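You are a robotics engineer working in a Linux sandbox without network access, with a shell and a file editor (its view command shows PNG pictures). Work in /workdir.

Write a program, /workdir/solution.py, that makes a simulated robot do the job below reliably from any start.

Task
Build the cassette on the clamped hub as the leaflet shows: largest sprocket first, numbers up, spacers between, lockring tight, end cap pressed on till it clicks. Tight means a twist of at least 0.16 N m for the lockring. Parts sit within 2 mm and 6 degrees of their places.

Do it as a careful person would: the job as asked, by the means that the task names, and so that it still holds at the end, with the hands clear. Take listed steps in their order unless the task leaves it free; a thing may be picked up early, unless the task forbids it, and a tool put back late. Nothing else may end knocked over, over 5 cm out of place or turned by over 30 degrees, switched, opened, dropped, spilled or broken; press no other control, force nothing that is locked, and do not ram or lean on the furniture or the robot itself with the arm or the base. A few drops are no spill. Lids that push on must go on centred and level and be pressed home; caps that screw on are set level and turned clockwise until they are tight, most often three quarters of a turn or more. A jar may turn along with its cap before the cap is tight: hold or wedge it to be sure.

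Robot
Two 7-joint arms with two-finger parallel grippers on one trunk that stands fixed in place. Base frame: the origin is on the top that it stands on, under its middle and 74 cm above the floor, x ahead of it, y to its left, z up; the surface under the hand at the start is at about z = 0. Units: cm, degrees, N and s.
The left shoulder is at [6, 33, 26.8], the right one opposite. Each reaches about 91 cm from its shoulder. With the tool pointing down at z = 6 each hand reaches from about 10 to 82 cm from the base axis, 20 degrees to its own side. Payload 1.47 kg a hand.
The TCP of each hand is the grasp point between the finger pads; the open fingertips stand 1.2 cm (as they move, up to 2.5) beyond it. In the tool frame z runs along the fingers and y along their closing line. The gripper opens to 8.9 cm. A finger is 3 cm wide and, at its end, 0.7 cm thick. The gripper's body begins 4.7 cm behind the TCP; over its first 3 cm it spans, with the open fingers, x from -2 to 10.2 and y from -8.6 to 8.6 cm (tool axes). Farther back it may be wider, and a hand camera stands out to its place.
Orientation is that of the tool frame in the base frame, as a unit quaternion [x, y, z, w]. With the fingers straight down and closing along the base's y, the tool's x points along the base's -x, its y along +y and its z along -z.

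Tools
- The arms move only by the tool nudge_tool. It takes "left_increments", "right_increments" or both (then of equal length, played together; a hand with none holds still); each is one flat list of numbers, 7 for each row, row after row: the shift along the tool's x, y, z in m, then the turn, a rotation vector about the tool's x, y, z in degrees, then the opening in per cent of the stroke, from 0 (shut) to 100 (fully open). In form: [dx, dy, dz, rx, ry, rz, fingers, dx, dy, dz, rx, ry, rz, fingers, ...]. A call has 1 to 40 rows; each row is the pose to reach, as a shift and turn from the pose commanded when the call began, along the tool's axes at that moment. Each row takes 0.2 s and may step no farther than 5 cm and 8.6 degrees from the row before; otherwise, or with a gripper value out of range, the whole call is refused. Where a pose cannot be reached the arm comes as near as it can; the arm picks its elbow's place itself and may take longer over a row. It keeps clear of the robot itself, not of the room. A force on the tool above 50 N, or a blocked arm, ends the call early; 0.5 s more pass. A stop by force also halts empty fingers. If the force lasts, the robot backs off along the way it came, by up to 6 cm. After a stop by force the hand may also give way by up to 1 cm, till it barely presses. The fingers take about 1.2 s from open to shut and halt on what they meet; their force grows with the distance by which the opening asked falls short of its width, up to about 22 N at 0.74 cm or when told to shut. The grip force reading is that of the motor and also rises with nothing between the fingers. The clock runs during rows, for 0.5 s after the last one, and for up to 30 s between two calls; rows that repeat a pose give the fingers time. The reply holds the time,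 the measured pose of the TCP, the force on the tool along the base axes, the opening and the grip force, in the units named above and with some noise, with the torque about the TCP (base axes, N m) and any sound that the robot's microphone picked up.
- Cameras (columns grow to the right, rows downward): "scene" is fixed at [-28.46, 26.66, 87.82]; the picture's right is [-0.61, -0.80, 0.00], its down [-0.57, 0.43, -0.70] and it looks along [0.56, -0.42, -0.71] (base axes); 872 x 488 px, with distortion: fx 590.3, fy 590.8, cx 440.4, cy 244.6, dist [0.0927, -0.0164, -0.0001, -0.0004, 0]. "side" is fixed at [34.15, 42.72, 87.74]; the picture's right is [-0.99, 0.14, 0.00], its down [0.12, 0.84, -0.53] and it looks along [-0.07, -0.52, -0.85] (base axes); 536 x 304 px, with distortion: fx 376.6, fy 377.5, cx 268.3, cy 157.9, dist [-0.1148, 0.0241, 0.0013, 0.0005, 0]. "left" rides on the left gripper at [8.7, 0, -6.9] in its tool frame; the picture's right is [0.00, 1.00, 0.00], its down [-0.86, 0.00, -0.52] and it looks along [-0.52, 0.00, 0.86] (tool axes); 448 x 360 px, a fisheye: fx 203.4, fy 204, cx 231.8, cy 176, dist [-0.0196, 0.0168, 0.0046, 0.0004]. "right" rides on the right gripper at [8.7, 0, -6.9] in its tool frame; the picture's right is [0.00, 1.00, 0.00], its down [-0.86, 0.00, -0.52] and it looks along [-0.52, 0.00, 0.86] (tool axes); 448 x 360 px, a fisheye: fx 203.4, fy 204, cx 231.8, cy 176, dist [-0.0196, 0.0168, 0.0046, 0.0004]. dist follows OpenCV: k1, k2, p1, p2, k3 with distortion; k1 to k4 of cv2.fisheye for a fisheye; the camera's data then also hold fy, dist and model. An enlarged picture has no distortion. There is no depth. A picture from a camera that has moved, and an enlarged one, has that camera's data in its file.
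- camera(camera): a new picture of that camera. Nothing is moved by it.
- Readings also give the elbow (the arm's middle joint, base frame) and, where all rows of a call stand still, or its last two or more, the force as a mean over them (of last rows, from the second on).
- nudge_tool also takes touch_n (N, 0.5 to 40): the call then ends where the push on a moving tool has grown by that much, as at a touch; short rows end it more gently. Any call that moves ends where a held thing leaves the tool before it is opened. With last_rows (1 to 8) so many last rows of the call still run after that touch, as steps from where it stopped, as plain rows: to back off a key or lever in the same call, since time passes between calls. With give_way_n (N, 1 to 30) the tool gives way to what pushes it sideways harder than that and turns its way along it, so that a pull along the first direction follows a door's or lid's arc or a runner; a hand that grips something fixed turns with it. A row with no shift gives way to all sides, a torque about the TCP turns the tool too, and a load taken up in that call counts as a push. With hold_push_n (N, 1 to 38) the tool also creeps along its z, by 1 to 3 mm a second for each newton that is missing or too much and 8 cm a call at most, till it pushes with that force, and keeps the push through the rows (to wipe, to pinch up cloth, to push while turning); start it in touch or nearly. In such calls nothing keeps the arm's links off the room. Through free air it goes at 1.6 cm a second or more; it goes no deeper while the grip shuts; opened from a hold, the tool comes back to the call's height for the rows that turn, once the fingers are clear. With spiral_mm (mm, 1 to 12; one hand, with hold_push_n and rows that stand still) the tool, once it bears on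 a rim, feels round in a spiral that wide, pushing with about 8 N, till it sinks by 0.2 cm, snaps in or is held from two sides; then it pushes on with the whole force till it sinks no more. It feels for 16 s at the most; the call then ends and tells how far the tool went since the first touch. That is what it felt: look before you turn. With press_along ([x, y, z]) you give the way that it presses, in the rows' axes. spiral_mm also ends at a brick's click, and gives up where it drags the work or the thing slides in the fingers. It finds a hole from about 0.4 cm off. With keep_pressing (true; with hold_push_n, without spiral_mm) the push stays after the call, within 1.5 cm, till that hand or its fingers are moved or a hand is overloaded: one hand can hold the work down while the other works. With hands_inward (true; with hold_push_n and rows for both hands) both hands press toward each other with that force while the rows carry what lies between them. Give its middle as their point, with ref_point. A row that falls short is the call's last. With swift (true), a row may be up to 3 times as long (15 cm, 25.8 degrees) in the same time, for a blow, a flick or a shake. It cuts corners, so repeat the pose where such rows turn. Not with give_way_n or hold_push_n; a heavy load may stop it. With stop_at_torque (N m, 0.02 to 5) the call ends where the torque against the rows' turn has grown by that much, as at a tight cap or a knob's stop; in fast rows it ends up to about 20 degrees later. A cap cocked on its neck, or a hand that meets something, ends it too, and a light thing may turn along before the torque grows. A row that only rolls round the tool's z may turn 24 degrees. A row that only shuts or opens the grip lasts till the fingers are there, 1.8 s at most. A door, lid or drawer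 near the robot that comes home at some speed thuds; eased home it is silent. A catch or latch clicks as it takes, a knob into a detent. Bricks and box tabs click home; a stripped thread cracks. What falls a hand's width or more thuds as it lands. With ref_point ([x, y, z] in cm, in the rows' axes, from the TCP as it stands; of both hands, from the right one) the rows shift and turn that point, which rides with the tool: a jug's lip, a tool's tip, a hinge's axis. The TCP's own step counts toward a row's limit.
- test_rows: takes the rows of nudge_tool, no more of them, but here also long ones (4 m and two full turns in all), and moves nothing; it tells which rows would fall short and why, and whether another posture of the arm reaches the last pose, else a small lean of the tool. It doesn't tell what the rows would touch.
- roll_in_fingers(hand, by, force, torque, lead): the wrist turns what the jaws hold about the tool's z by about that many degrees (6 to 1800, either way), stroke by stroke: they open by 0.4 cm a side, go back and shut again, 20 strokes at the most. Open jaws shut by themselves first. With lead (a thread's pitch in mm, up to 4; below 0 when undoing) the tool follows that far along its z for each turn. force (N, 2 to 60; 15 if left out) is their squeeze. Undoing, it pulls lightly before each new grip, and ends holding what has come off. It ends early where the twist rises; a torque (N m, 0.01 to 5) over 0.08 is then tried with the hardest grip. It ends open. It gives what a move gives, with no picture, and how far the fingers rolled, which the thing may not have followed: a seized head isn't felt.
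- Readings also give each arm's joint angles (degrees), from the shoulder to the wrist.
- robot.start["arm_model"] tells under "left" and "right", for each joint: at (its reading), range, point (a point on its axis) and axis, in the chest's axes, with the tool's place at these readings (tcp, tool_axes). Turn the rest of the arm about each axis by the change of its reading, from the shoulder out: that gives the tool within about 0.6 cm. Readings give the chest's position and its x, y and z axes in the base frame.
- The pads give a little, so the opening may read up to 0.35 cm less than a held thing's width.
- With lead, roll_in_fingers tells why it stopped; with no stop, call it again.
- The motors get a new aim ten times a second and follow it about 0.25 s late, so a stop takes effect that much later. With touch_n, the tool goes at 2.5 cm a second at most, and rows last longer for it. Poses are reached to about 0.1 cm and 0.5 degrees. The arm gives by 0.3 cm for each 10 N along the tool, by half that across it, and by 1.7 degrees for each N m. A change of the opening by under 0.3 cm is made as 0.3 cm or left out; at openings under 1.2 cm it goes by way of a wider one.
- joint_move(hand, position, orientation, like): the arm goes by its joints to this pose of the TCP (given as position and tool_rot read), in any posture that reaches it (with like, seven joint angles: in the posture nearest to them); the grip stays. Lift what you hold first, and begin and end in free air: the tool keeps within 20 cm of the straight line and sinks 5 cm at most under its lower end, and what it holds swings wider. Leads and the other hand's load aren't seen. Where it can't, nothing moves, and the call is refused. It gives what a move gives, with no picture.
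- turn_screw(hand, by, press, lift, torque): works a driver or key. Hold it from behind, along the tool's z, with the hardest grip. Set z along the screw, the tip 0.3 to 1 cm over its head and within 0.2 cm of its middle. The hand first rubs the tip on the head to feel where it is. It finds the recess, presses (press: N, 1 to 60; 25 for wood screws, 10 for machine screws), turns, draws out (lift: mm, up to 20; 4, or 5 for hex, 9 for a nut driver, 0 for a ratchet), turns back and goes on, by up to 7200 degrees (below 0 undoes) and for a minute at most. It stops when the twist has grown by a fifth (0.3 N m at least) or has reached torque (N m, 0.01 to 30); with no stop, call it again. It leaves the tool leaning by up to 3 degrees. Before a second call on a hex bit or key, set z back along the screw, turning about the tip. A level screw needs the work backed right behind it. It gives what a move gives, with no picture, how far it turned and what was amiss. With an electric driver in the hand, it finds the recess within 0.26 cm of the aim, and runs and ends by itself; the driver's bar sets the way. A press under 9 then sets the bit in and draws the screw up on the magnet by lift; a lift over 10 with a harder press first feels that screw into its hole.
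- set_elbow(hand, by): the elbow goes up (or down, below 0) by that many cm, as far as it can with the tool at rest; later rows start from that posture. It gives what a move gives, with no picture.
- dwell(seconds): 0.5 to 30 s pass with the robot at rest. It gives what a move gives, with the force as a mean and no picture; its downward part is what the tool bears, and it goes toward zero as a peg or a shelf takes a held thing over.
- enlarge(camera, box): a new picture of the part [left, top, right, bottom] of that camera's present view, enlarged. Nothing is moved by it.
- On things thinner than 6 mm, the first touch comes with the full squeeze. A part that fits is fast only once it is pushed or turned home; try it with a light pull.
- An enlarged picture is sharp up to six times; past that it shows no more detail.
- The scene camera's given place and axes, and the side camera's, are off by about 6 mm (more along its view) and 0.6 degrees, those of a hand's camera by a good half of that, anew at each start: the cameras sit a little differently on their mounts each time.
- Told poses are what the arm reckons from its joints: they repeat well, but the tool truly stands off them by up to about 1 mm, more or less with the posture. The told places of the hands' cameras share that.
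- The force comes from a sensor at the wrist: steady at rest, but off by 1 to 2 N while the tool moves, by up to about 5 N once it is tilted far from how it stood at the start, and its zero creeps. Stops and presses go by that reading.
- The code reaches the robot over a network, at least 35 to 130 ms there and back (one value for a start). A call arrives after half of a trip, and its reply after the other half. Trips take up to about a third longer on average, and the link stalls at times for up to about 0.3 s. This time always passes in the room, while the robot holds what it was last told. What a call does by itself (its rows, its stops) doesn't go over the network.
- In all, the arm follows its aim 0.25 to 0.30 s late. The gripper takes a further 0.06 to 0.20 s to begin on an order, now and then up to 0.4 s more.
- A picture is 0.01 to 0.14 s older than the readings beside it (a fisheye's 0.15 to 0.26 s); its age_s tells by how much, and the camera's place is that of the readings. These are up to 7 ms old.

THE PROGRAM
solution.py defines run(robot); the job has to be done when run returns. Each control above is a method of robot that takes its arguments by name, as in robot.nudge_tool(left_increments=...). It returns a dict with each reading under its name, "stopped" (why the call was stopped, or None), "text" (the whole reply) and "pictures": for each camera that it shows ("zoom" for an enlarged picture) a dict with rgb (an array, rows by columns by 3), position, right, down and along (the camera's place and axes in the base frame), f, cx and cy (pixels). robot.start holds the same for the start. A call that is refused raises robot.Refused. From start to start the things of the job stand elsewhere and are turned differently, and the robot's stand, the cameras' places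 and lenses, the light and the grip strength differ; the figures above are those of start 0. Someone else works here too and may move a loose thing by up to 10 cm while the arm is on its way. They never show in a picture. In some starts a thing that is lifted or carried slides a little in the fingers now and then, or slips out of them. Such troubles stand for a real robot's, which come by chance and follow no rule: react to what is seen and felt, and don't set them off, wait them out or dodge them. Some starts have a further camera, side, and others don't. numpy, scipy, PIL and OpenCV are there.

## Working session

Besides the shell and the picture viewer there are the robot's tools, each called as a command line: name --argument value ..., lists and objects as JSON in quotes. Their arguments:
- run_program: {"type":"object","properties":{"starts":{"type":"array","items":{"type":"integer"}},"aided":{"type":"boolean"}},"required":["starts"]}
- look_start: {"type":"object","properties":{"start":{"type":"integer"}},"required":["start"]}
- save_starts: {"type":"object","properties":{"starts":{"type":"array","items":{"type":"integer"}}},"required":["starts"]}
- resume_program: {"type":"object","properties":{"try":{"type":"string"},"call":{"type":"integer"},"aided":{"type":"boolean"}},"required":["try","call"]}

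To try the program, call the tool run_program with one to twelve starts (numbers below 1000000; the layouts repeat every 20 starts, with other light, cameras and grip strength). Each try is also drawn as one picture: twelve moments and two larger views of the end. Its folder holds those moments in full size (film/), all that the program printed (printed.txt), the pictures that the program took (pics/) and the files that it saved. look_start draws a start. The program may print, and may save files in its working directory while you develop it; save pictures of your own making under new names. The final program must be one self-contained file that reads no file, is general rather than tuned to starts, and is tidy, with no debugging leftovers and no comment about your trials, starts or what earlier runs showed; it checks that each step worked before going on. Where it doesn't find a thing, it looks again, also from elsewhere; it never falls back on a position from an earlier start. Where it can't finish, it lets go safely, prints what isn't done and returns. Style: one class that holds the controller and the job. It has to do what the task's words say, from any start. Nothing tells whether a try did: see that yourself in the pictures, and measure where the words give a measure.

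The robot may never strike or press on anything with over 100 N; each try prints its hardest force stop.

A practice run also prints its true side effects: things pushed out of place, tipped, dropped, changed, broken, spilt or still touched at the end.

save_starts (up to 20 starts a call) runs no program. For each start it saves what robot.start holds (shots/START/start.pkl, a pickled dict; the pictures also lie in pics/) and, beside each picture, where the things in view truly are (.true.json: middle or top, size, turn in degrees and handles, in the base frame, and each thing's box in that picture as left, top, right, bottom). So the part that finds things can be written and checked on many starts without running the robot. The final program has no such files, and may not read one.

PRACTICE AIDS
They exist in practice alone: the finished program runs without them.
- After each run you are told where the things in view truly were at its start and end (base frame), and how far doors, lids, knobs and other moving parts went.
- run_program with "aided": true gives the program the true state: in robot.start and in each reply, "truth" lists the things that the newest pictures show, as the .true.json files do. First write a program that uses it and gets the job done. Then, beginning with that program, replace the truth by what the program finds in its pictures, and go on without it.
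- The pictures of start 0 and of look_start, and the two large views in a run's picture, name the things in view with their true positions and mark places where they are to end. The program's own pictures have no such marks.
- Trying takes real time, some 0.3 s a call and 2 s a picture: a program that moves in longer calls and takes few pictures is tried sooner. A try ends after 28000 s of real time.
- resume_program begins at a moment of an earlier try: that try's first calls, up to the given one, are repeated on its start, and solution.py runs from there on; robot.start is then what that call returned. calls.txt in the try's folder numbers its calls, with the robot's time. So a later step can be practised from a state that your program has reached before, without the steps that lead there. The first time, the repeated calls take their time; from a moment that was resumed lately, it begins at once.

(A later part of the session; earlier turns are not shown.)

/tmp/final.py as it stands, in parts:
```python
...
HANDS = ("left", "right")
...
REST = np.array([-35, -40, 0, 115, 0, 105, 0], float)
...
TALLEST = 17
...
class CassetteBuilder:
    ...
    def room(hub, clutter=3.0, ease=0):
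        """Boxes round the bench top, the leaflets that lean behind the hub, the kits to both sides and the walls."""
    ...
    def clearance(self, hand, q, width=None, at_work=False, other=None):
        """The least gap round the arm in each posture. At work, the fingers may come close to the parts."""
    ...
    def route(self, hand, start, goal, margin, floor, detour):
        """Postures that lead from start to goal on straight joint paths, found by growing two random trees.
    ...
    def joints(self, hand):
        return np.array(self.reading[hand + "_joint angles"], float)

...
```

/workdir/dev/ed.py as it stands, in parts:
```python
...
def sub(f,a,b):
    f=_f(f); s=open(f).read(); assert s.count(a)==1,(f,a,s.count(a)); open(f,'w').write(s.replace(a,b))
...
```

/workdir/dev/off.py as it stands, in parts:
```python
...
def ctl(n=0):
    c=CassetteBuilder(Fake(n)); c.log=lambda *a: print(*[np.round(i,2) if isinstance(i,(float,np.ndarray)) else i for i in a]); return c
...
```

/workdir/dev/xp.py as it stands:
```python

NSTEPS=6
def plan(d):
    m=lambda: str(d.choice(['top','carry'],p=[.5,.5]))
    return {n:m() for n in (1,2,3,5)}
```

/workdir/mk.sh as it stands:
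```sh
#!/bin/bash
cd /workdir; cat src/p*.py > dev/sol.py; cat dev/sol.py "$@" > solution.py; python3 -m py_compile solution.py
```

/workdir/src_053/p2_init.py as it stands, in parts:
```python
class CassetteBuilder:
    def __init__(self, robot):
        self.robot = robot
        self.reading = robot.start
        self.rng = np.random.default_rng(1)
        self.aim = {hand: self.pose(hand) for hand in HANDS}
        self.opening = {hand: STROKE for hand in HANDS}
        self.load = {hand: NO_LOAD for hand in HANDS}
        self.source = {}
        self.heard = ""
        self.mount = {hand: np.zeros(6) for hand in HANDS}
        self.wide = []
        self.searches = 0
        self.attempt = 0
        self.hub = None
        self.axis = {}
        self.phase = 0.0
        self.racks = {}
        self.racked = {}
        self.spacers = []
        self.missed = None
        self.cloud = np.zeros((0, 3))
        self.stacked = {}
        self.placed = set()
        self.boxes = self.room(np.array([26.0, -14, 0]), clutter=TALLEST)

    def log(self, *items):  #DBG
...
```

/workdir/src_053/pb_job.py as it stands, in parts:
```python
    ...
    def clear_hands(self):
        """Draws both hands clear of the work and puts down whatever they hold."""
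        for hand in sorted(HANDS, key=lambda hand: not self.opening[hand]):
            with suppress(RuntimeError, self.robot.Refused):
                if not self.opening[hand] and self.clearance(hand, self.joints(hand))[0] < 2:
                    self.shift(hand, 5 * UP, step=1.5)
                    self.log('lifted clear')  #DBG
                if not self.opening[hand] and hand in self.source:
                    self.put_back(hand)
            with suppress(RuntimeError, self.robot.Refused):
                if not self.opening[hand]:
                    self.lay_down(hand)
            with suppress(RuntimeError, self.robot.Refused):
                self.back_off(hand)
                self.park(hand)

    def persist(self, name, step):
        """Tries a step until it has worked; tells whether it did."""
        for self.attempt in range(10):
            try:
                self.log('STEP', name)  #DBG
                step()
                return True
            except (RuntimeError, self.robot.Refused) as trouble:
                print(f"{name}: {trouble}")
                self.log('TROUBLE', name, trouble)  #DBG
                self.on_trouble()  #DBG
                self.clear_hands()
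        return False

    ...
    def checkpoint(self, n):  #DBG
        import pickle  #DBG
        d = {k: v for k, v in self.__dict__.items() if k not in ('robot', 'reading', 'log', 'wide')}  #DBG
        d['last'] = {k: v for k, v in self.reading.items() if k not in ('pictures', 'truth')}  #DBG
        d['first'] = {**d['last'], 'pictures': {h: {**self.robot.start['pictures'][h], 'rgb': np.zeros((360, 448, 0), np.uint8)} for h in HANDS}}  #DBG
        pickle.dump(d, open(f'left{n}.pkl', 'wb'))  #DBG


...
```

```bash
cd /workdir/dev; python3 - <<'E'
from ed import *
sub('p2_init','''        self.boxes = self.room(np.array([26.0, -14, 0]), clutter=TALLEST)
''','''        # Until the hub is found, the arms keep clear of its surroundings wherever ahead it may stand.
        self.boxes = [box for y in (-15, 15) for box in self.room(np.array([25.0, y, 0]), clutter=TALLEST)]
''')
sub('p2_init','''        self.reading = robot.start
''','''        self.troubles = RuntimeError, ValueError, cv2.error, robot.Refused
        self.reading = robot.start
''')
s=open('/workdir/src/pb_job.py').read()
s=s.replace('suppress(RuntimeError, self.robot.Refused)','suppress(*self.troubles)').replace('except (RuntimeError, self.robot.Refused) as trouble','except self.troubles as trouble')
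s=s.replace("('robot', 'reading', 'log', 'wide')","('robot', 'reading', 'log', 'wide', 'troubles')")
open('/workdir/src/pb_job.py','w').write(s)
E
cd /workdir; python3 - <<'E'
import sys; sys.path.insert(0,'dev')
from off import *
for n in range(20):
    c=ctl(n); c.log=lambda *a: None
    out=[]
    for h in HANDS:
        q=c.joints(h); goal=np.r_[REST[:6],np.clip(q[6],-120,120)]
        t=time.time(); r=c.route(h,q,goal,3.5,TALLEST,False)
        out.append((round(float(c.clearance(h,q)[0]),1), round(float(c.clearance(h,goal)[0]),1), None if r is None else len(r), round(time.time()-t,1)))
    print(n,out)
E
```

```text
0 [(8.1, 4.2, 1, 0.0), (4.2, 4.2, 1, 0.0)]
1 [(6.2, 4.2, 1, 0.0), (8.9, 4.2, 1, 0.0)]
2 [(4.9, 4.2, 1, 0.0), (4.2, 4.2, 1, 0.0)]
3 [(7.6, 4.2, 1, 0.0), (4.2, 4.2, 1, 0.0)]
4 [(1.5, 4.2, 2, 0.1), (7.0, 4.2, 1, 0.0)]
5 [(7.6, 4.2, 1, 0.0), (4.2, 4.2, 1, 0.0)]
6 [(3.1, 4.2, 2, 0.1), (8.4, 4.2, 1, 0.0)]
7 [(-1.0, 4.2, 2, 0.0), (8.5, 4.2, 1, 0.0)]
8 [(-7.2, 4.2, 1, 0.0), (7.0, 4.2, 1, 0.0)]
9 [(8.2, 4.2, 1, 0.0), (9.1, 4.2, 1, 0.0)]
10 [(5.4, 4.2, 1, 0.0), (9.1, 4.2, 1, 0.0)]
11 [(8.0, 4.2, 1, 0.0), (8.8, 4.2, 1, 0.0)]
12 [(7.3, 4.2, 1, 0.0), (4.2, 4.2, 1, 0.0)]
13 [(7.6, 4.2, 1, 0.0), (4.2, 4.2, 1, 0.0)]
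14 [(8.1, 4.2, 1, 0.0), (8.7, 4.2, 1, 0.0)]
15 [(7.2, 4.2, 1, 0.0), (8.7, 4.2, 1, 0.0)]
16 [(8.1, 4.2, 1, 0.0), (4.2, 4.2, 1, 0.0)]
17 [(4.8, 4.2, 2, 0.0), (8.6, 4.2, 1, 0.0)]
18 [(1.3, 4.2, 1, 0.0), (7.5, 4.2, 1, 0.0)]
19 [(7.6, 4.2, 1, 0.0), (4.2, 4.2, 1, 0.0)]
```

```bash
cd /workdir; ./mk.sh dev/x47.py dev/xp.py
```

```text
(no output)
```

run_program --starts '[276,277,278,279,280,281,282,283,284,285,286,287]' --aided true

```text
start 276: the program ran to its end; ended at 668 s after 448 calls; force stops 0; side effects: none; picture: runs/054_start276/film.png
truly, at the start (base frame, cm): spoke guard middle [40.2, -38.4, 7.7], turned -85.0 degrees; shiny thirty-two-tooth sprocket middle [45.1, 11.0, 7.3], turned -90.0 degrees; sprocket spacer middle [26.9, -0.9, 2.7], turned -90.0 degrees; shiny twenty-eight-tooth sprocket middle [35.3, -38.7, 6.5], turned -85.0 degrees; sprocket spacer middle [24.8, -25.5, 2.7], turned -83.0 degrees; shiny twenty-five-tooth sprocket middle [35.5, 11.0, 5.9], turned -90.0 degrees; sprocket spacer middle [33.3, -0.9, 2.7], turned -90.0 degrees; shiny twenty-two-tooth sprocket middle [40.2, 11.0, 5.3], turned -90.0 degrees; sprocket spacer middle [31.1, -24.8, 2.7], turned -83.0 degrees; shiny twenty-tooth sprocket middle [25.7, -39.5, 4.9], turned -85.0 degrees; sprocket spacer middle [39.7, -0.9, 2.7], turned -90.0 degrees; shiny eighteen-tooth sprocket middle [30.6, 11.0, 4.5], turned -90.0 degrees; sprocket spacer middle [37.5, -24.0, 2.7], turned -83.0 degrees; shiny sixteen-tooth sprocket middle [30.5, -39.1, 4.1], turned -85.0 degrees; sprocket spacer middle [46.1, -0.8, 2.7], turned -90.0 degrees; shiny fourteen-tooth sprocket middle [25.8, 11.0, 3.7], turned -90.0 degrees
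truly, at the end (base frame, cm): spoke guard middle [35.8, -14.0, 10.4], turned 4.0 degrees; shiny thirty-two-tooth sprocket middle [35.8, -14.0, 10.9], turned -170.0 degrees; sprocket spacer middle [40.7, -5.4, 0.1], turned 94.0 degrees; shiny twenty-eight-tooth sprocket middle [35.8, -14.0, 11.3], turned -170.0 degrees; sprocket spacer middle [35.8, -14.0, 11.5], turned -47.0 degrees; shiny twenty-five-tooth sprocket middle [35.6, 11.0, 5.9], turned -90.0 degrees; sprocket spacer middle [33.3, -0.8, 2.7], turned -89.0 degrees; shiny twenty-two-tooth sprocket middle [40.2, 10.9, 5.3], turned -90.0 degrees; sprocket spacer middle [31.1, -24.7, 2.7], turned -83.0 degrees; shiny twenty-tooth sprocket middle [25.6, -39.7, 4.9], turned -85.0 degrees; sprocket spacer middle [39.0, -3.2, 1.8], turned -112.0 degrees; shiny eighteen-tooth sprocket middle [30.7, 10.9, 4.5], turned -90.0 degrees; sprocket spacer middle [37.5, -23.9, 2.7], turned -84.0 degrees; shiny sixteen-tooth sprocket middle [30.3, -39.3, 4.1], turned -85.0 degrees; sprocket spacer middle [35.8, -14.0, 11.1], turned 152.0 degrees; shiny fourteen-tooth sprocket middle [25.8, 11.0, 3.7], turned -90.0 degrees
spoke guard: dropped
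32-tooth sprocket: dropped
spacer 1: dropped
spacer 2: dropped
spacer 2: the fingers met something on their way to the part
spacer 2: neither arm can get to the part
END spacer 2 True {1: 'top', 2: 'carry', 3: 'top', 5: 'carry'}

start 277: the program ran to its end; ended at 734 s after 526 calls; force stops 0; side effects: none; picture: runs/054_start277/film.png
truly, at the start (base frame, cm): spoke guard middle [37.4, -23.7, 7.7], turned -92.0 degrees; shiny thirty-two-tooth sprocket middle [39.0, 24.8, 7.3], turned -92.0 degrees; sprocket spacer middle [18.1, 13.2, 2.7], turned -95.0 degrees; shiny twenty-eight-tooth sprocket middle [32.5, -23.5, 6.5], turned -92.0 degrees; sprocket spacer middle [12.1, -12.8, 2.7], turned -82.0 degrees; shiny twenty-five-tooth sprocket middle [29.3, 25.0, 5.9], turned -92.0 degrees; sprocket spacer middle [24.4, 12.7, 2.7], turned -95.0 degrees; shiny twenty-two-tooth sprocket middle [34.1, 24.9, 5.3], turned -92.0 degrees; sprocket spacer middle [18.5, -11.9, 2.7], turned -82.0 degrees; shiny twenty-tooth sprocket middle [22.9, -23.2, 4.9], turned -92.0 degrees; sprocket spacer middle [30.8, 12.1, 2.7], turned -95.0 degrees; shiny eighteen-tooth sprocket middle [24.5, 25.2, 4.5], turned -92.0 degrees; sprocket spacer middle [24.8, -11.1, 2.7], turned -82.0 degrees; shiny sixteen-tooth sprocket middle [27.6, -23.4, 4.1], turned -92.0 degrees; sprocket spacer middle [37.2, 11.6, 2.7], turned -95.0 degrees; shiny fourteen-tooth sprocket middle [19.6, 25.3, 3.7], turned -92.0 degrees
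truly, at the end (base frame, cm): spoke guard middle [30.8, 1.0, 10.4], turned -92.0 degrees; shiny thirty-two-tooth sprocket middle [30.8, 1.0, 10.9], turned -170.0 degrees; sprocket spacer middle [21.4, 16.6, 0.8], turned -143.0 degrees; shiny twenty-eight-tooth sprocket middle [30.8, 1.0, 11.3], turned -10.0 degrees; sprocket spacer middle [12.1, -12.8, 2.7], turned -82.0 degrees; shiny twenty-five-tooth sprocket middle [29.3, 25.0, 5.9], turned -92.0 degrees; sprocket spacer middle [30.8, 1.0, 11.5], turned -173.0 degrees; shiny twenty-two-tooth sprocket middle [34.1, 24.9, 5.3], turned -92.0 degrees; sprocket spacer middle [30.8, 1.0, 11.1], turned -11.0 degrees; shiny twenty-tooth sprocket middle [22.7, -25.9, 4.9], turned -97.0 degrees; sprocket spacer middle [30.8, 12.1, 2.7], turned -95.0 degrees; shiny eighteen-tooth sprocket middle [24.5, 25.2, 4.5], turned -92.0 degrees; sprocket spacer middle [24.8, -11.1, 2.7], turned -82.0 degrees; shiny sixteen-tooth sprocket middle [27.5, -26.4, 4.1], turned -96.0 degrees; sprocket spacer middle [37.1, 11.6, 2.7], turned -94.0 degrees; shiny fourteen-tooth sprocket middle [19.6, 25.3, 3.7], turned -92.0 degrees
spoke guard: dropped
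32-tooth sprocket: dropped
spacer 1: dropped
28-tooth sprocket: the plate is not in its slot
spacer 2: dropped
END spacer 2 True {1: 'carry', 2: 'carry', 3: 'carry', 5: 'carry'}

start 278: the program ran to its end; ended at 785 s after 549 calls; force stops 0; side effects: none; picture: runs/054_start278/film.png
truly, at the start (base frame, cm): spoke guard middle [44.9, -8.3, 7.7], turned -87.0 degrees; shiny thirty-two-tooth sprocket middle [41.8, 39.5, 7.3], turned -92.0 degrees; sprocket spacer middle [25.7, 28.8, 2.7], turned -90.0 degrees; shiny twenty-eight-tooth sprocket middle [40.1, -8.5, 6.5], turned -87.0 degrees; sprocket spacer middle [24.2, 3.9, 2.7], turned -87.0 degrees; shiny twenty-five-tooth sprocket middle [32.1, 39.9, 5.9], turned -92.0 degrees; sprocket spacer middle [32.1, 28.8, 2.7], turned -90.0 degrees; shiny twenty-two-tooth sprocket middle [36.9, 39.7, 5.3], turned -92.0 degrees; sprocket spacer middle [30.6, 4.2, 2.7], turned -87.0 degrees; shiny twenty-tooth sprocket middle [30.5, -9.0, 4.9], turned -87.0 degrees; sprocket spacer middle [38.5, 28.8, 2.7], turned -90.0 degrees; shiny eighteen-tooth sprocket middle [27.3, 40.1, 4.5], turned -92.0 degrees; sprocket spacer middle [36.9, 4.5, 2.7], turned -87.0 degrees; shiny sixteen-tooth sprocket middle [35.2, -8.8, 4.1], turned -87.0 degrees; sprocket spacer middle [44.9, 28.8, 2.7], turned -90.0 degrees; shiny fourteen-tooth sprocket middle [22.5, 40.3, 3.7], turned -92.0 degrees
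truly, at the end (base frame, cm): spoke guard middle [29.9, 2.8, 3.0], turned -108.0 degrees; shiny thirty-two-tooth sprocket middle [35.8, 16.0, 10.9], turned 150.0 degrees; sprocket spacer middle [35.8, 16.0, 11.5], turned -69.0 degrees; shiny twenty-eight-tooth sprocket middle [35.8, 16.0, 11.3], turned -10.0 degrees; sprocket spacer middle [24.2, 4.0, 2.7], turned -87.0 degrees; shiny twenty-five-tooth sprocket middle [32.1, 40.1, 5.9], turned -92.0 degrees; sprocket spacer middle [35.8, 16.0, 11.1], turned -95.0 degrees; shiny twenty-two-tooth sprocket middle [36.7, 39.6, 5.3], turned -92.0 degrees; sprocket spacer middle [30.5, 4.1, 2.7], turned -89.0 degrees; shiny twenty-tooth sprocket middle [30.5, -9.0, 4.9], turned -87.0 degrees; sprocket spacer middle [38.3, 28.5, 2.7], turned -88.0 degrees; shiny eighteen-tooth sprocket middle [27.3, 40.1, 4.5], turned -92.0 degrees; sprocket spacer middle [36.9, 4.4, 2.7], turned -87.0 degrees; shiny sixteen-tooth sprocket middle [35.2, -8.8, 4.1], turned -87.0 degrees; sprocket spacer middle [45.2, 28.3, 2.6], turned -90.0 degrees; shiny fourteen-tooth sprocket middle [22.5, 40.3, 3.7], turned -92.0 degrees
spoke guard: dropped
spoke guard: the left hand has lost its part
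32-tooth sprocket: dropped
spacer 1: the pegged spacer is not where it was seen
spacer 1: dropped
spacer 2: the pegged spacer is not where it was seen
spacer 2: dropped
spacer 2: the spacer is not where it was seen
END spacer 2 True {1: 'top', 2: 'carry', 3: 'carry', 5: 'top'}

start 279: the program ran to its end; ended at 2228 s after 1136 calls; force stops 0; side effects: none; picture: runs/054_start279/film.png
truly, at the start (base frame, cm): spoke guard middle [40.6, -28.9, 7.7], turned -96.0 degrees; shiny thirty-two-tooth sprocket middle [43.1, 21.0, 7.3], turned -90.0 degrees; sprocket spacer middle [21.3, 6.6, 2.7], turned -87.0 degrees; shiny twenty-eight-tooth sprocket middle [35.7, -28.4, 6.5], turned -96.0 degrees; sprocket spacer middle [21.6, -13.3, 2.7], turned -96.0 degrees; shiny twenty-five-tooth sprocket middle [33.4, 20.9, 5.9], turned -90.0 degrees; sprocket spacer middle [27.6, 6.9, 2.7], turned -87.0 degrees; shiny twenty-two-tooth sprocket middle [38.2, 20.9, 5.3], turned -90.0 degrees; sprocket spacer middle [28.0, -14.0, 2.7], turned -96.0 degrees; shiny twenty-tooth sprocket middle [26.1, -27.5, 4.9], turned -96.0 degrees; sprocket spacer middle [34.0, 7.3, 2.7], turned -87.0 degrees; shiny eighteen-tooth sprocket middle [28.6, 20.9, 4.5], turned -90.0 degrees; sprocket spacer middle [34.4, -14.7, 2.7], turned -96.0 degrees; shiny sixteen-tooth sprocket middle [30.9, -27.9, 4.1], turned -96.0 degrees; sprocket spacer middle [40.4, 7.6, 2.7], turned -87.0 degrees; shiny fourteen-tooth sprocket middle [23.8, 20.8, 3.7], turned -90.0 degrees
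truly, at the end (base frame, cm): spoke guard middle [40.4, -58.3, 0.1], turned -49.0 degrees; shiny thirty-two-tooth sprocket middle [43.1, 21.0, 7.3], turned -90.0 degrees; sprocket spacer middle [21.3, 6.6, 2.7], turned -87.0 degrees; shiny twenty-eight-tooth sprocket middle [35.7, -28.4, 6.5], turned -96.0 degrees; sprocket spacer middle [21.6, -13.3, 2.7], turned -96.0 degrees; shiny twenty-five-tooth sprocket middle [33.4, 20.9, 5.9], turned -90.0 degrees; sprocket spacer middle [27.6, 6.9, 2.7], turned -87.0 degrees; shiny twenty-two-tooth sprocket middle [38.2, 20.9, 5.3], turned -90.0 degrees; sprocket spacer middle [28.0, -14.0, 2.7], turned -96.0 degrees; shiny twenty-tooth sprocket middle [26.1, -27.5, 4.9], turned -96.0 degrees; sprocket spacer middle [34.0, 7.3, 2.7], turned -87.0 degrees; shiny eighteen-tooth sprocket middle [28.6, 20.9, 4.5], turned -90.0 degrees; sprocket spacer middle [34.4, -14.7, 2.7], turned -96.0 degrees; shiny sixteen-tooth sprocket middle [30.9, -27.9, 4.1], turned -96.0 degrees; sprocket spacer middle [40.4, 7.6, 2.7], turned -87.0 degrees; shiny fourteen-tooth sprocket middle [23.8, 20.8, 3.7], turned -90.0 degrees
spoke guard: dropped
spoke guard: the plate is not in its slot
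spoke guard: the plate is not in its slot
spoke guard: the plate is not in its slot
spoke guard: the plate is not in its slot
spoke guard: the plate is not in its slot
spoke guard: the plate is not in its slot
spoke guard: the plate is not in its slot
spoke guard: the plate is not in its slot
spoke guard: the plate is not in its slot
END spoke guard False {1: 'carry', 2: 'top', 3: 'carry', 5: 'carry'}

start 280: the program ran to its end; ended at 742 s after 509 calls; force stops 0; side effects: none; picture: runs/054_start280/film.png
truly, at the start (base frame, cm): spoke guard middle [35.1, -34.0, 7.7], turned -90.0 degrees; shiny thirty-two-tooth sprocket middle [37.6, 15.8, 7.3], turned -90.0 degrees; sprocket spacer middle [12.4, 4.3, 2.7], turned -90.0 degrees; shiny twenty-eight-tooth sprocket middle [30.3, -34.0, 6.5], turned -90.0 degrees; sprocket spacer middle [11.9, -20.6, 2.7], turned -93.0 degrees; shiny twenty-five-tooth sprocket middle [27.9, 15.8, 5.9], turned -90.0 degrees; sprocket spacer middle [18.8, 4.2, 2.7], turned -90.0 degrees; shiny twenty-two-tooth sprocket middle [32.7, 15.8, 5.3], turned -90.0 degrees; sprocket spacer middle [18.3, -20.9, 2.7], turned -93.0 degrees; shiny twenty-tooth sprocket middle [20.6, -34.0, 4.9], turned -90.0 degrees; sprocket spacer middle [25.2, 4.2, 2.7], turned -90.0 degrees; shiny eighteen-tooth sprocket middle [23.1, 15.7, 4.5], turned -90.0 degrees; sprocket spacer middle [24.7, -21.2, 2.7], turned -93.0 degrees; shiny sixteen-tooth sprocket middle [25.4, -34.0, 4.1], turned -90.0 degrees; sprocket spacer middle [31.6, 4.2, 2.7], turned -90.0 degrees; shiny fourteen-tooth sprocket middle [18.2, 15.7, 3.7], turned -90.0 degrees
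truly, at the end (base frame, cm): spoke guard middle [25.8, -9.0, 10.4], turned 51.0 degrees; shiny thirty-two-tooth sprocket middle [25.8, -9.0, 10.9], turned 150.0 degrees; sprocket spacer middle [11.3, 5.1, 2.4], turned -86.0 degrees; shiny twenty-eight-tooth sprocket middle [25.8, -9.0, 11.3], turned -50.0 degrees; sprocket spacer middle [25.8, -9.0, 11.5], turned -72.0 degrees; shiny twenty-five-tooth sprocket middle [27.9, 15.9, 5.9], turned -90.0 degrees; sprocket spacer middle [19.4, 1.7, 1.7], turned -88.0 degrees; shiny twenty-two-tooth sprocket middle [32.7, 15.8, 5.3], turned -90.0 degrees; sprocket spacer middle [18.3, -20.9, 2.7], turned -93.0 degrees; shiny twenty-tooth sprocket middle [20.6, -34.0, 4.9], turned -90.0 degrees; sprocket spacer middle [25.8, -9.0, 11.1], turned -48.0 degrees; shiny eighteen-tooth sprocket middle [23.1, 15.8, 4.5], turned -90.0 degrees; sprocket spacer middle [24.7, -21.2, 2.7], turned -93.0 degrees; shiny sixteen-tooth sprocket middle [25.4, -34.0, 4.1], turned -90.0 degrees; sprocket spacer middle [31.6, 3.9, 2.9], turned -92.0 degrees; shiny fourteen-tooth sprocket middle [18.1, 15.9, 3.7], turned -90.0 degrees
spoke guard: dropped
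32-tooth sprocket: dropped
spacer 1: the pegged spacer is not where it was seen
spacer 1: neither arm can get to the part
spacer 1: neither arm can get to the part
spacer 1: dropped
spacer 2: dropped
END spacer 2 True {1: 'carry', 2: 'carry', 3: 'top', 5: 'top'}

start 281: the program ran to its end; ended at 690 s after 493 calls; force stops 3, the hardest at 66 N; side effects: none; picture: runs/054_start281/film.png
truly, at the start (base frame, cm): spoke guard middle [40.5, -13.3, 7.7], turned -86.0 degrees; shiny thirty-two-tooth sprocket middle [40.0, 34.8, 7.3], turned -88.0 degrees; sprocket spacer middle [20.8, 23.5, 2.7], turned -92.0 degrees; shiny twenty-eight-tooth sprocket middle [35.7, -13.6, 6.5], turned -86.0 degrees; sprocket spacer middle [22.4, -1.2, 2.7], turned -83.0 degrees; shiny twenty-five-tooth sprocket middle [30.4, 34.4, 5.9], turned -88.0 degrees; sprocket spacer middle [27.2, 23.4, 2.7], turned -92.0 degrees; shiny twenty-two-tooth sprocket middle [35.1, 34.6, 5.3], turned -88.0 degrees; sprocket spacer middle [28.8, -0.4, 2.7], turned -83.0 degrees; shiny twenty-tooth sprocket middle [26.1, -14.2, 4.9], turned -86.0 degrees; sprocket spacer middle [33.6, 23.2, 2.7], turned -92.0 degrees; shiny eighteen-tooth sprocket middle [25.5, 34.2, 4.5], turned -88.0 degrees; sprocket spacer middle [35.1, 0.4, 2.7], turned -83.0 degrees; shiny sixteen-tooth sprocket middle [30.8, -13.9, 4.1], turned -86.0 degrees; sprocket spacer middle [40.0, 23.0, 2.7], turned -92.0 degrees; shiny fourteen-tooth sprocket middle [20.7, 33.9, 3.7], turned -88.0 degrees
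truly, at the end (base frame, cm): spoke guard middle [30.8, 11.0, 10.4], turned -67.0 degrees; shiny thirty-two-tooth sprocket middle [30.8, 11.0, 10.9], turned -170.0 degrees; sprocket spacer middle [20.8, 23.5, 2.7], turned -92.0 degrees; shiny twenty-eight-tooth sprocket middle [30.8, 11.0, 11.3], turned -10.0 degrees; sprocket spacer middle [30.8, 11.0, 11.1], turned -114.0 degrees; shiny twenty-five-tooth sprocket middle [30.6, 34.4, 5.9], turned -87.0 degrees; sprocket spacer middle [27.2, 23.3, 2.7], turned -92.0 degrees; shiny twenty-two-tooth sprocket middle [35.2, 34.4, 5.3], turned -87.0 degrees; sprocket spacer middle [28.8, -0.5, 2.7], turned -83.0 degrees; shiny twenty-tooth sprocket middle [26.1, -14.2, 4.9], turned -86.0 degrees; sprocket spacer middle [33.6, 23.1, 2.7], turned -92.0 degrees; shiny eighteen-tooth sprocket middle [25.8, 34.0, 4.5], turned -87.0 degrees; sprocket spacer middle [35.1, 0.3, 2.7], turned -83.0 degrees; shiny sixteen-tooth sprocket middle [30.8, -13.9, 4.1], turned -86.0 degrees; sprocket spacer middle [30.8, 11.0, 11.5], turned -129.0 degrees; shiny fourteen-tooth sprocket middle [20.8, 34.1, 3.7], turned -87.0 degrees
spoke guard: dropped
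32-tooth sprocket: dropped
spacer 1: dropped
spacer 2: dropped
spacer 2: the spacer does not show in the fingers
END spacer 2 True {1: 'top', 2: 'top', 3: 'carry', 5: 'carry'}

start 282: the program ran to its end; ended at 592 s after 411 calls; force stops 0; side effects: none; picture: runs/054_start282/film.png
truly, at the start (base frame, cm): spoke guard middle [35.1, -24.0, 7.7], turned -90.0 degrees; shiny thirty-two-tooth sprocket middle [39.9, 24.8, 7.3], turned -88.0 degrees; sprocket spacer middle [17.4, 13.3, 2.7], turned -89.0 degrees; shiny twenty-eight-tooth sprocket middle [30.3, -24.0, 6.5], turned -90.0 degrees; sprocket spacer middle [15.4, -12.5, 2.7], turned -87.0 degrees; shiny twenty-five-tooth sprocket middle [30.2, 24.4, 5.9], turned -88.0 degrees; sprocket spacer middle [23.8, 13.4, 2.7], turned -89.0 degrees; shiny twenty-two-tooth sprocket middle [35.0, 24.6, 5.3], turned -88.0 degrees; sprocket spacer middle [21.8, -12.2, 2.7], turned -87.0 degrees; shiny twenty-tooth sprocket middle [20.6, -24.0, 4.9], turned -90.0 degrees; sprocket spacer middle [30.2, 13.6, 2.7], turned -89.0 degrees; shiny eighteen-tooth sprocket middle [25.4, 24.2, 4.5], turned -88.0 degrees; sprocket spacer middle [28.2, -11.9, 2.7], turned -87.0 degrees; shiny sixteen-tooth sprocket middle [25.4, -24.0, 4.1], turned -90.0 degrees; sprocket spacer middle [36.6, 13.7, 2.7], turned -89.0 degrees; shiny fourteen-tooth sprocket middle [20.5, 24.0, 3.7], turned -88.0 degrees
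truly, at the end (base frame, cm): spoke guard middle [25.8, 1.0, 10.4], turned 91.0 degrees; shiny thirty-two-tooth sprocket middle [25.8, 1.0, 10.9], turned -90.0 degrees; sprocket spacer middle [16.9, 13.2, 2.7], turned -89.0 degrees; shiny twenty-eight-tooth sprocket middle [25.8, 1.0, 11.3], turned -50.0 degrees; sprocket spacer middle [25.8, 1.0, 11.1], turned 53.0 degrees; shiny twenty-five-tooth sprocket middle [30.0, 24.5, 5.9], turned -88.0 degrees; sprocket spacer middle [23.3, 13.3, 2.7], turned -89.0 degrees; shiny twenty-two-tooth sprocket middle [34.8, 24.7, 5.3], turned -88.0 degrees; sprocket spacer middle [21.8, -12.1, 2.7], turned -87.0 degrees; shiny twenty-tooth sprocket middle [20.6, -24.0, 4.9], turned -90.0 degrees; sprocket spacer middle [29.7, 13.5, 2.7], turned -89.0 degrees; shiny eighteen-tooth sprocket middle [25.2, 24.3, 4.5], turned -88.0 degrees; sprocket spacer middle [28.2, -11.8, 2.7], turned -87.0 degrees; shiny sixteen-tooth sprocket middle [25.4, -24.0, 4.1], turned -90.0 degrees; sprocket spacer middle [36.9, 13.0, 2.4], turned -104.0 degrees; shiny fourteen-tooth sprocket middle [20.4, 24.0, 3.7], turned -88.0 degrees
spoke guard: dropped
32-tooth sprocket: dropped
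spacer 1: dropped
spacer 2: dropped
spacer 2: the spacer is not where it was seen
END spacer 2 True {1: 'top', 2: 'carry', 3: 'carry', 5: 'top'}

start 283: the program ran to its end; ended at 721 s after 511 calls; force stops 0; side effects: none; picture: runs/054_start283/film.png
truly, at the start (base frame, cm): spoke guard middle [37.7, -28.3, 7.7], turned -87.0 degrees; shiny thirty-two-tooth sprocket middle [35.1, 21.0, 7.3], turned -90.0 degrees; sprocket spacer middle [16.4, 9.1, 2.7], turned -92.0 degrees; shiny twenty-eight-tooth sprocket middle [32.8, -28.5, 6.5], turned -87.0 degrees; sprocket spacer middle [13.6, -16.4, 2.7], turned -86.0 degrees; shiny twenty-five-tooth sprocket middle [25.5, 21.0, 5.9], turned -90.0 degrees; sprocket spacer middle [22.8, 8.9, 2.7], turned -92.0 degrees; shiny twenty-two-tooth sprocket middle [30.2, 21.0, 5.3], turned -90.0 degrees; sprocket spacer middle [20.0, -16.0, 2.7], turned -86.0 degrees; shiny twenty-tooth sprocket middle [23.2, -29.0, 4.9], turned -87.0 degrees; sprocket spacer middle [29.2, 8.7, 2.7], turned -92.0 degrees; shiny eighteen-tooth sprocket middle [20.6, 21.0, 4.5], turned -90.0 degrees; sprocket spacer middle [26.4, -15.6, 2.7], turned -86.0 degrees; shiny sixteen-tooth sprocket middle [28.0, -28.7, 4.1], turned -87.0 degrees; sprocket spacer middle [35.6, 8.6, 2.7], turned -92.0 degrees; shiny fourteen-tooth sprocket middle [15.8, 21.0, 3.7], turned -90.0 degrees
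truly, at the end (base frame, cm): spoke guard middle [25.8, -4.0, 10.4], turned -78.0 degrees; shiny thirty-two-tooth sprocket middle [25.8, -4.0, 10.9], turned -130.0 degrees; sprocket spacer middle [25.8, -4.0, 11.1], turned -148.0 degrees; shiny twenty-eight-tooth sprocket middle [25.8, -4.0, 11.3], turned -170.0 degrees; sprocket spacer middle [13.0, -16.3, 2.7], turned -86.0 degrees; shiny twenty-five-tooth sprocket middle [25.3, 20.9, 5.9], turned -90.0 degrees; sprocket spacer middle [23.0, 6.7, 1.7], turned -139.0 degrees; shiny twenty-two-tooth sprocket middle [30.0, 21.2, 5.3], turned -90.0 degrees; sprocket spacer middle [19.4, -15.9, 2.7], turned -86.0 degrees; shiny twenty-tooth sprocket middle [23.2, -29.0, 4.9], turned -87.0 degrees; sprocket spacer middle [29.3, 9.2, 2.7], turned -90.0 degrees; shiny eighteen-tooth sprocket middle [20.4, 20.8, 4.5], turned -90.0 degrees; sprocket spacer middle [25.8, -15.4, 2.7], turned -86.0 degrees; shiny sixteen-tooth sprocket middle [28.0, -28.7, 4.1], turned -87.0 degrees; sprocket spacer middle [25.8, -4.0, 11.5], turned 129.0 degrees; shiny fourteen-tooth sprocket middle [15.7, 20.8, 3.7], turned -90.0 degrees
spoke guard: dropped
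32-tooth sprocket: dropped
32-tooth sprocket: the left hand has lost its part
32-tooth sprocket: the right hand has lost its part
32-tooth sprocket: the right arm met something on its way
spacer 1: the pegged spacer is not where it was seen
spacer 1: dropped
spacer 1: the spacer does not show in the fingers
spacer 2: dropped
END spacer 2 True {1: 'carry', 2: 'carry', 3: 'carry', 5: 'top'}

start 284: the program ran to its end; ended at 539 s after 377 calls; force stops 0; side effects: none; picture: runs/054_start284/film.png
truly, at the start (base frame, cm): spoke guard middle [47.5, -8.3, 7.7], turned -91.0 degrees; shiny thirty-two-tooth sprocket middle [45.1, 41.0, 7.3], turned -90.0 degrees; sprocket spacer middle [25.8, 27.0, 2.7], turned -84.0 degrees; shiny twenty-eight-tooth sprocket middle [42.6, -8.2, 6.5], turned -91.0 degrees; sprocket spacer middle [23.6, 5.1, 2.7], turned -86.0 degrees; shiny twenty-five-tooth sprocket middle [35.5, 41.0, 5.9], turned -90.0 degrees; sprocket spacer middle [32.2, 27.7, 2.7], turned -84.0 degrees; shiny twenty-two-tooth sprocket middle [40.2, 41.0, 5.3], turned -90.0 degrees; sprocket spacer middle [30.0, 5.6, 2.7], turned -86.0 degrees; shiny twenty-tooth sprocket middle [33.0, -8.1, 4.9], turned -91.0 degrees; sprocket spacer middle [38.5, 28.4, 2.7], turned -84.0 degrees; shiny eighteen-tooth sprocket middle [30.6, 41.0, 4.5], turned -90.0 degrees; sprocket spacer middle [36.4, 6.0, 2.7], turned -86.0 degrees; shiny sixteen-tooth sprocket middle [37.7, -8.1, 4.1], turned -91.0 degrees; sprocket spacer middle [44.9, 29.0, 2.7], turned -84.0 degrees; shiny fourteen-tooth sprocket middle [25.8, 41.0, 3.7], turned -90.0 degrees
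truly, at the end (base frame, cm): spoke guard middle [35.8, 16.0, 10.4], turned -170.0 degrees; shiny thirty-two-tooth sprocket middle [35.8, 16.0, 10.9], turned -170.0 degrees; sprocket spacer middle [25.6, 27.0, 2.7], turned -84.0 degrees; shiny twenty-eight-tooth sprocket middle [35.8, 16.0, 11.3], turned -10.0 degrees; sprocket spacer middle [35.8, 16.0, 11.1], turned 130.0 degrees; shiny twenty-five-tooth sprocket middle [35.4, 41.0, 5.9], turned -90.0 degrees; sprocket spacer middle [32.0, 27.7, 2.7], turned -84.0 degrees; shiny twenty-two-tooth sprocket middle [40.2, 41.0, 5.3], turned -90.0 degrees; sprocket spacer middle [30.2, 4.9, 2.5], turned -114.0 degrees; shiny twenty-tooth sprocket middle [33.0, -8.1, 4.9], turned -91.0 degrees; sprocket spacer middle [38.3, 28.4, 2.7], turned -84.0 degrees; shiny eighteen-tooth sprocket middle [30.4, 41.2, 4.5], turned -90.0 degrees; sprocket spacer middle [37.2, 5.4, 2.4], turned -108.0 degrees; shiny sixteen-tooth sprocket middle [37.7, -8.2, 4.1], turned -91.0 degrees; sprocket spacer middle [35.8, 16.0, 11.5], turned 64.0 degrees; shiny fourteen-tooth sprocket middle [25.7, 41.2, 3.7], turned -90.0 degrees
spoke guard: dropped
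32-tooth sprocket: dropped
spacer 1: dropped
spacer 2: dropped
END spacer 2 True {1: 'carry', 2: 'carry', 3: 'top', 5: 'carry'}

start 285: the program ran to its end; ended at 675 s after 487 calls; force stops 0; side effects: none; picture: runs/054_start285/film.png
truly, at the start (base frame, cm): spoke guard middle [38.1, -33.2, 7.7], turned -95.0 degrees; shiny thirty-two-tooth sprocket middle [42.3, 14.5, 7.3], turned -90.0 degrees; sprocket spacer middle [20.7, 3.8, 2.7], turned -90.0 degrees; shiny twenty-eight-tooth sprocket middle [33.3, -32.8, 6.5], turned -95.0 degrees; sprocket spacer middle [19.5, -20.6, 2.7], turned -90.0 degrees; shiny twenty-five-tooth sprocket middle [32.7, 14.5, 5.9], turned -90.0 degrees; sprocket spacer middle [27.1, 3.8, 2.7], turned -90.0 degrees; shiny twenty-two-tooth sprocket middle [37.5, 14.5, 5.3], turned -90.0 degrees; sprocket spacer middle [25.9, -20.6, 2.7], turned -90.0 degrees; shiny twenty-tooth sprocket middle [23.7, -32.0, 4.9], turned -95.0 degrees; sprocket spacer middle [33.5, 3.8, 2.7], turned -90.0 degrees; shiny eighteen-tooth sprocket middle [27.8, 14.5, 4.5], turned -90.0 degrees; sprocket spacer middle [32.3, -20.7, 2.7], turned -90.0 degrees; shiny sixteen-tooth sprocket middle [28.4, -32.4, 4.1], turned -95.0 degrees; sprocket spacer middle [39.9, 3.8, 2.7], turned -90.0 degrees; shiny fourteen-tooth sprocket middle [23.0, 14.5, 3.7], turned -90.0 degrees
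truly, at the end (base frame, cm): spoke guard middle [30.8, -9.0, 10.4], turned -78.0 degrees; shiny thirty-two-tooth sprocket middle [30.8, -9.0, 10.9], turned -170.0 degrees; sprocket spacer middle [30.8, -9.0, 11.1], turned -72.0 degrees; shiny twenty-eight-tooth sprocket middle [30.8, -9.0, 11.3], turned -170.0 degrees; sprocket spacer middle [18.9, -20.8, 2.7], turned -90.0 degrees; shiny twenty-five-tooth sprocket middle [32.7, 14.5, 5.9], turned -90.0 degrees; sprocket spacer middle [27.1, 3.9, 2.7], turned -90.0 degrees; shiny twenty-two-tooth sprocket middle [37.4, 14.5, 5.3], turned -90.0 degrees; sprocket spacer middle [25.3, -20.8, 2.7], turned -90.0 degrees; shiny twenty-tooth sprocket middle [23.7, -32.0, 4.9], turned -95.0 degrees; sprocket spacer middle [33.5, 3.9, 2.7], turned -90.0 degrees; shiny eighteen-tooth sprocket middle [27.8, 14.5, 4.5], turned -90.0 degrees; sprocket spacer middle [31.7, -20.9, 2.7], turned -90.0 degrees; shiny sixteen-tooth sprocket middle [28.4, -32.4, 4.1], turned -95.0 degrees; sprocket spacer middle [30.8, -9.0, 11.5], turned -109.0 degrees; shiny fourteen-tooth sprocket middle [22.9, 14.4, 3.7], turned -90.0 degrees
spoke guard: dropped
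32-tooth sprocket: dropped
spacer 1: dropped
spacer 2: the pegged spacer is not where it was seen
spacer 2: dropped
spacer 2: the spacer does not show in the fingers
END spacer 2 True {1: 'carry', 2: 'carry', 3: 'top', 5: 'top'}

start 286: the program ran to its end; ended at 749 s after 506 calls; force stops 0; side effects: none; picture: runs/054_start286/film.png
truly, at the start (base frame, cm): spoke guard middle [42.9, -8.4, 7.7], turned -90.0 degrees; shiny thirty-two-tooth sprocket middle [44.2, 39.5, 7.3], turned -93.0 degrees; sprocket spacer middle [24.9, 27.9, 2.7], turned -95.0 degrees; shiny twenty-eight-tooth sprocket middle [38.0, -8.4, 6.5], turned -90.0 degrees; sprocket spacer middle [23.1, 6.4, 2.7], turned -92.0 degrees; shiny twenty-five-tooth sprocket middle [34.5, 40.1, 5.9], turned -93.0 degrees; sprocket spacer middle [31.2, 27.3, 2.7], turned -95.0 degrees; shiny twenty-two-tooth sprocket middle [39.3, 39.8, 5.3], turned -93.0 degrees; sprocket spacer middle [29.5, 6.1, 2.7], turned -92.0 degrees; shiny twenty-tooth sprocket middle [28.4, -8.4, 4.9], turned -90.0 degrees; sprocket spacer middle [37.6, 26.7, 2.7], turned -95.0 degrees; shiny eighteen-tooth sprocket middle [29.7, 40.4, 4.5], turned -93.0 degrees; sprocket spacer middle [35.9, 5.9, 2.7], turned -92.0 degrees; shiny sixteen-tooth sprocket middle [33.1, -8.4, 4.1], turned -90.0 degrees; sprocket spacer middle [44.0, 26.1, 2.7], turned -95.0 degrees; shiny fourteen-tooth sprocket middle [24.9, 40.7, 3.7], turned -93.0 degrees
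truly, at the end (base frame, cm): spoke guard middle [35.8, 16.0, 10.4], turned 110.0 degrees; shiny thirty-two-tooth sprocket middle [35.8, 16.0, 10.9], turned 70.0 degrees; sprocket spacer middle [20.0, 27.3, 0.1], turned -76.0 degrees; shiny twenty-eight-tooth sprocket middle [35.8, 16.0, 11.3], turned -10.0 degrees; sprocket spacer middle [35.8, 16.0, 11.1], turned -31.0 degrees; shiny twenty-five-tooth sprocket middle [34.3, 40.3, 5.9], turned -93.0 degrees; sprocket spacer middle [31.4, 27.5, 2.7], turned -96.0 degrees; shiny twenty-two-tooth sprocket middle [39.0, 39.9, 5.3], turned -93.0 degrees; sprocket spacer middle [35.8, 16.0, 11.5], turned -73.0 degrees; shiny twenty-tooth sprocket middle [28.2, -8.5, 4.9], turned -90.0 degrees; sprocket spacer middle [37.7, 26.8, 2.7], turned -96.0 degrees; shiny eighteen-tooth sprocket middle [29.5, 40.6, 4.5], turned -93.0 degrees; sprocket spacer middle [36.0, 5.9, 2.7], turned -88.0 degrees; shiny sixteen-tooth sprocket middle [33.0, -8.5, 4.1], turned -90.0 degrees; sprocket spacer middle [48.3, 30.3, 0.1], turned 17.0 degrees; shiny fourteen-tooth sprocket middle [24.7, 40.9, 3.7], turned -93.0 degrees
spoke guard: dropped
32-tooth sprocket: dropped
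spacer 1: dropped
spacer 1: the fingers met something on their way to the part
spacer 2: dropped
spacer 2: the fingers met something on their way to the part
spacer 2: the fingers met something on their way to the part
END spacer 2 True {1: 'carry', 2: 'carry', 3: 'carry', 5: 'top'}

start 287: the program ran to its end; ended at 2627 s after 1291 calls; force stops 0; side effects: none; picture: runs/054_start287/film.png
truly, at the start (base frame, cm): spoke guard middle [41.8, -8.0, 7.7], turned -93.0 degrees; shiny thirty-two-tooth sprocket middle [42.8, 39.7, 7.3], turned -91.0 degrees; sprocket spacer middle [25.7, 28.8, 2.7], turned -90.0 degrees; shiny twenty-eight-tooth sprocket middle [37.0, -7.7, 6.5], turned -93.0 degrees; sprocket spacer middle [23.2, 6.0, 2.7], turned -90.0 degrees; shiny twenty-five-tooth sprocket middle [33.1, 39.9, 5.9], turned -91.0 degrees; sprocket spacer middle [32.1, 28.8, 2.7], turned -90.0 degrees; shiny twenty-two-tooth sprocket middle [37.9, 39.8, 5.3], turned -91.0 degrees; sprocket spacer middle [29.6, 6.0, 2.7], turned -90.0 degrees; shiny twenty-tooth sprocket middle [27.3, -7.3, 4.9], turned -93.0 degrees; sprocket spacer middle [38.5, 28.8, 2.7], turned -90.0 degrees; shiny eighteen-tooth sprocket middle [28.3, 40.0, 4.5], turned -91.0 degrees; sprocket spacer middle [36.0, 6.0, 2.7], turned -90.0 degrees; shiny sixteen-tooth sprocket middle [32.1, -7.5, 4.1], turned -93.0 degrees; sprocket spacer middle [44.9, 28.8, 2.7], turned -90.0 degrees; shiny fourteen-tooth sprocket middle [23.4, 40.1, 3.7], turned -91.0 degrees
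truly, at the end (base frame, cm): spoke guard middle [35.7, 16.0, 10.4], turned -118.0 degrees; shiny thirty-two-tooth sprocket middle [42.2, 20.5, 6.6], turned -72.0 degrees; sprocket spacer middle [25.7, 28.8, 2.7], turned -90.0 degrees; shiny twenty-eight-tooth sprocket middle [36.6, -7.7, 6.5], turned -93.0 degrees; sprocket spacer middle [23.7, 6.0, 2.7], turned -86.0 degrees; shiny twenty-five-tooth sprocket middle [33.1, 39.9, 5.9], turned -91.0 degrees; sprocket spacer middle [32.1, 28.8, 2.7], turned -90.0 degrees; shiny twenty-two-tooth sprocket middle [37.9, 39.8, 5.3], turned -91.0 degrees; sprocket spacer middle [30.0, 6.4, 2.7], turned -86.0 degrees; shiny twenty-tooth sprocket middle [27.3, -7.3, 4.9], turned -93.0 degrees; sprocket spacer middle [38.5, 28.8, 2.7], turned -90.0 degrees; shiny eighteen-tooth sprocket middle [28.3, 40.0, 4.5], turned -91.0 degrees; sprocket spacer middle [36.4, 6.8, 2.7], turned -87.0 degrees; shiny sixteen-tooth sprocket middle [32.1, -7.5, 4.1], turned -93.0 degrees; sprocket spacer middle [44.9, 28.8, 2.7], turned -90.0 degrees; shiny fourteen-tooth sprocket middle [23.4, 40.1, 3.7], turned -91.0 degrees
spoke guard: dropped
spoke guard: the left hand has lost its part
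spoke guard: the left hand has lost its part
32-tooth sprocket: dropped
32-tooth sprocket: the plate is not in its slot
32-tooth sprocket: the plate is not in its slot
32-tooth sprocket: the plate is not in its slot
32-tooth sprocket: the plate is not in its slot
32-tooth sprocket: the plate is not in its slot
32-tooth sprocket: the plate is not in its slot
32-tooth sprocket: the plate is not in its slot
32-tooth sprocket: the plate is not in its slot
32-tooth sprocket: the plate is not in its slot
END 32-tooth sprocket False {1: 'carry', 2: 'carry', 3: 'carry', 5: 'top'}
```

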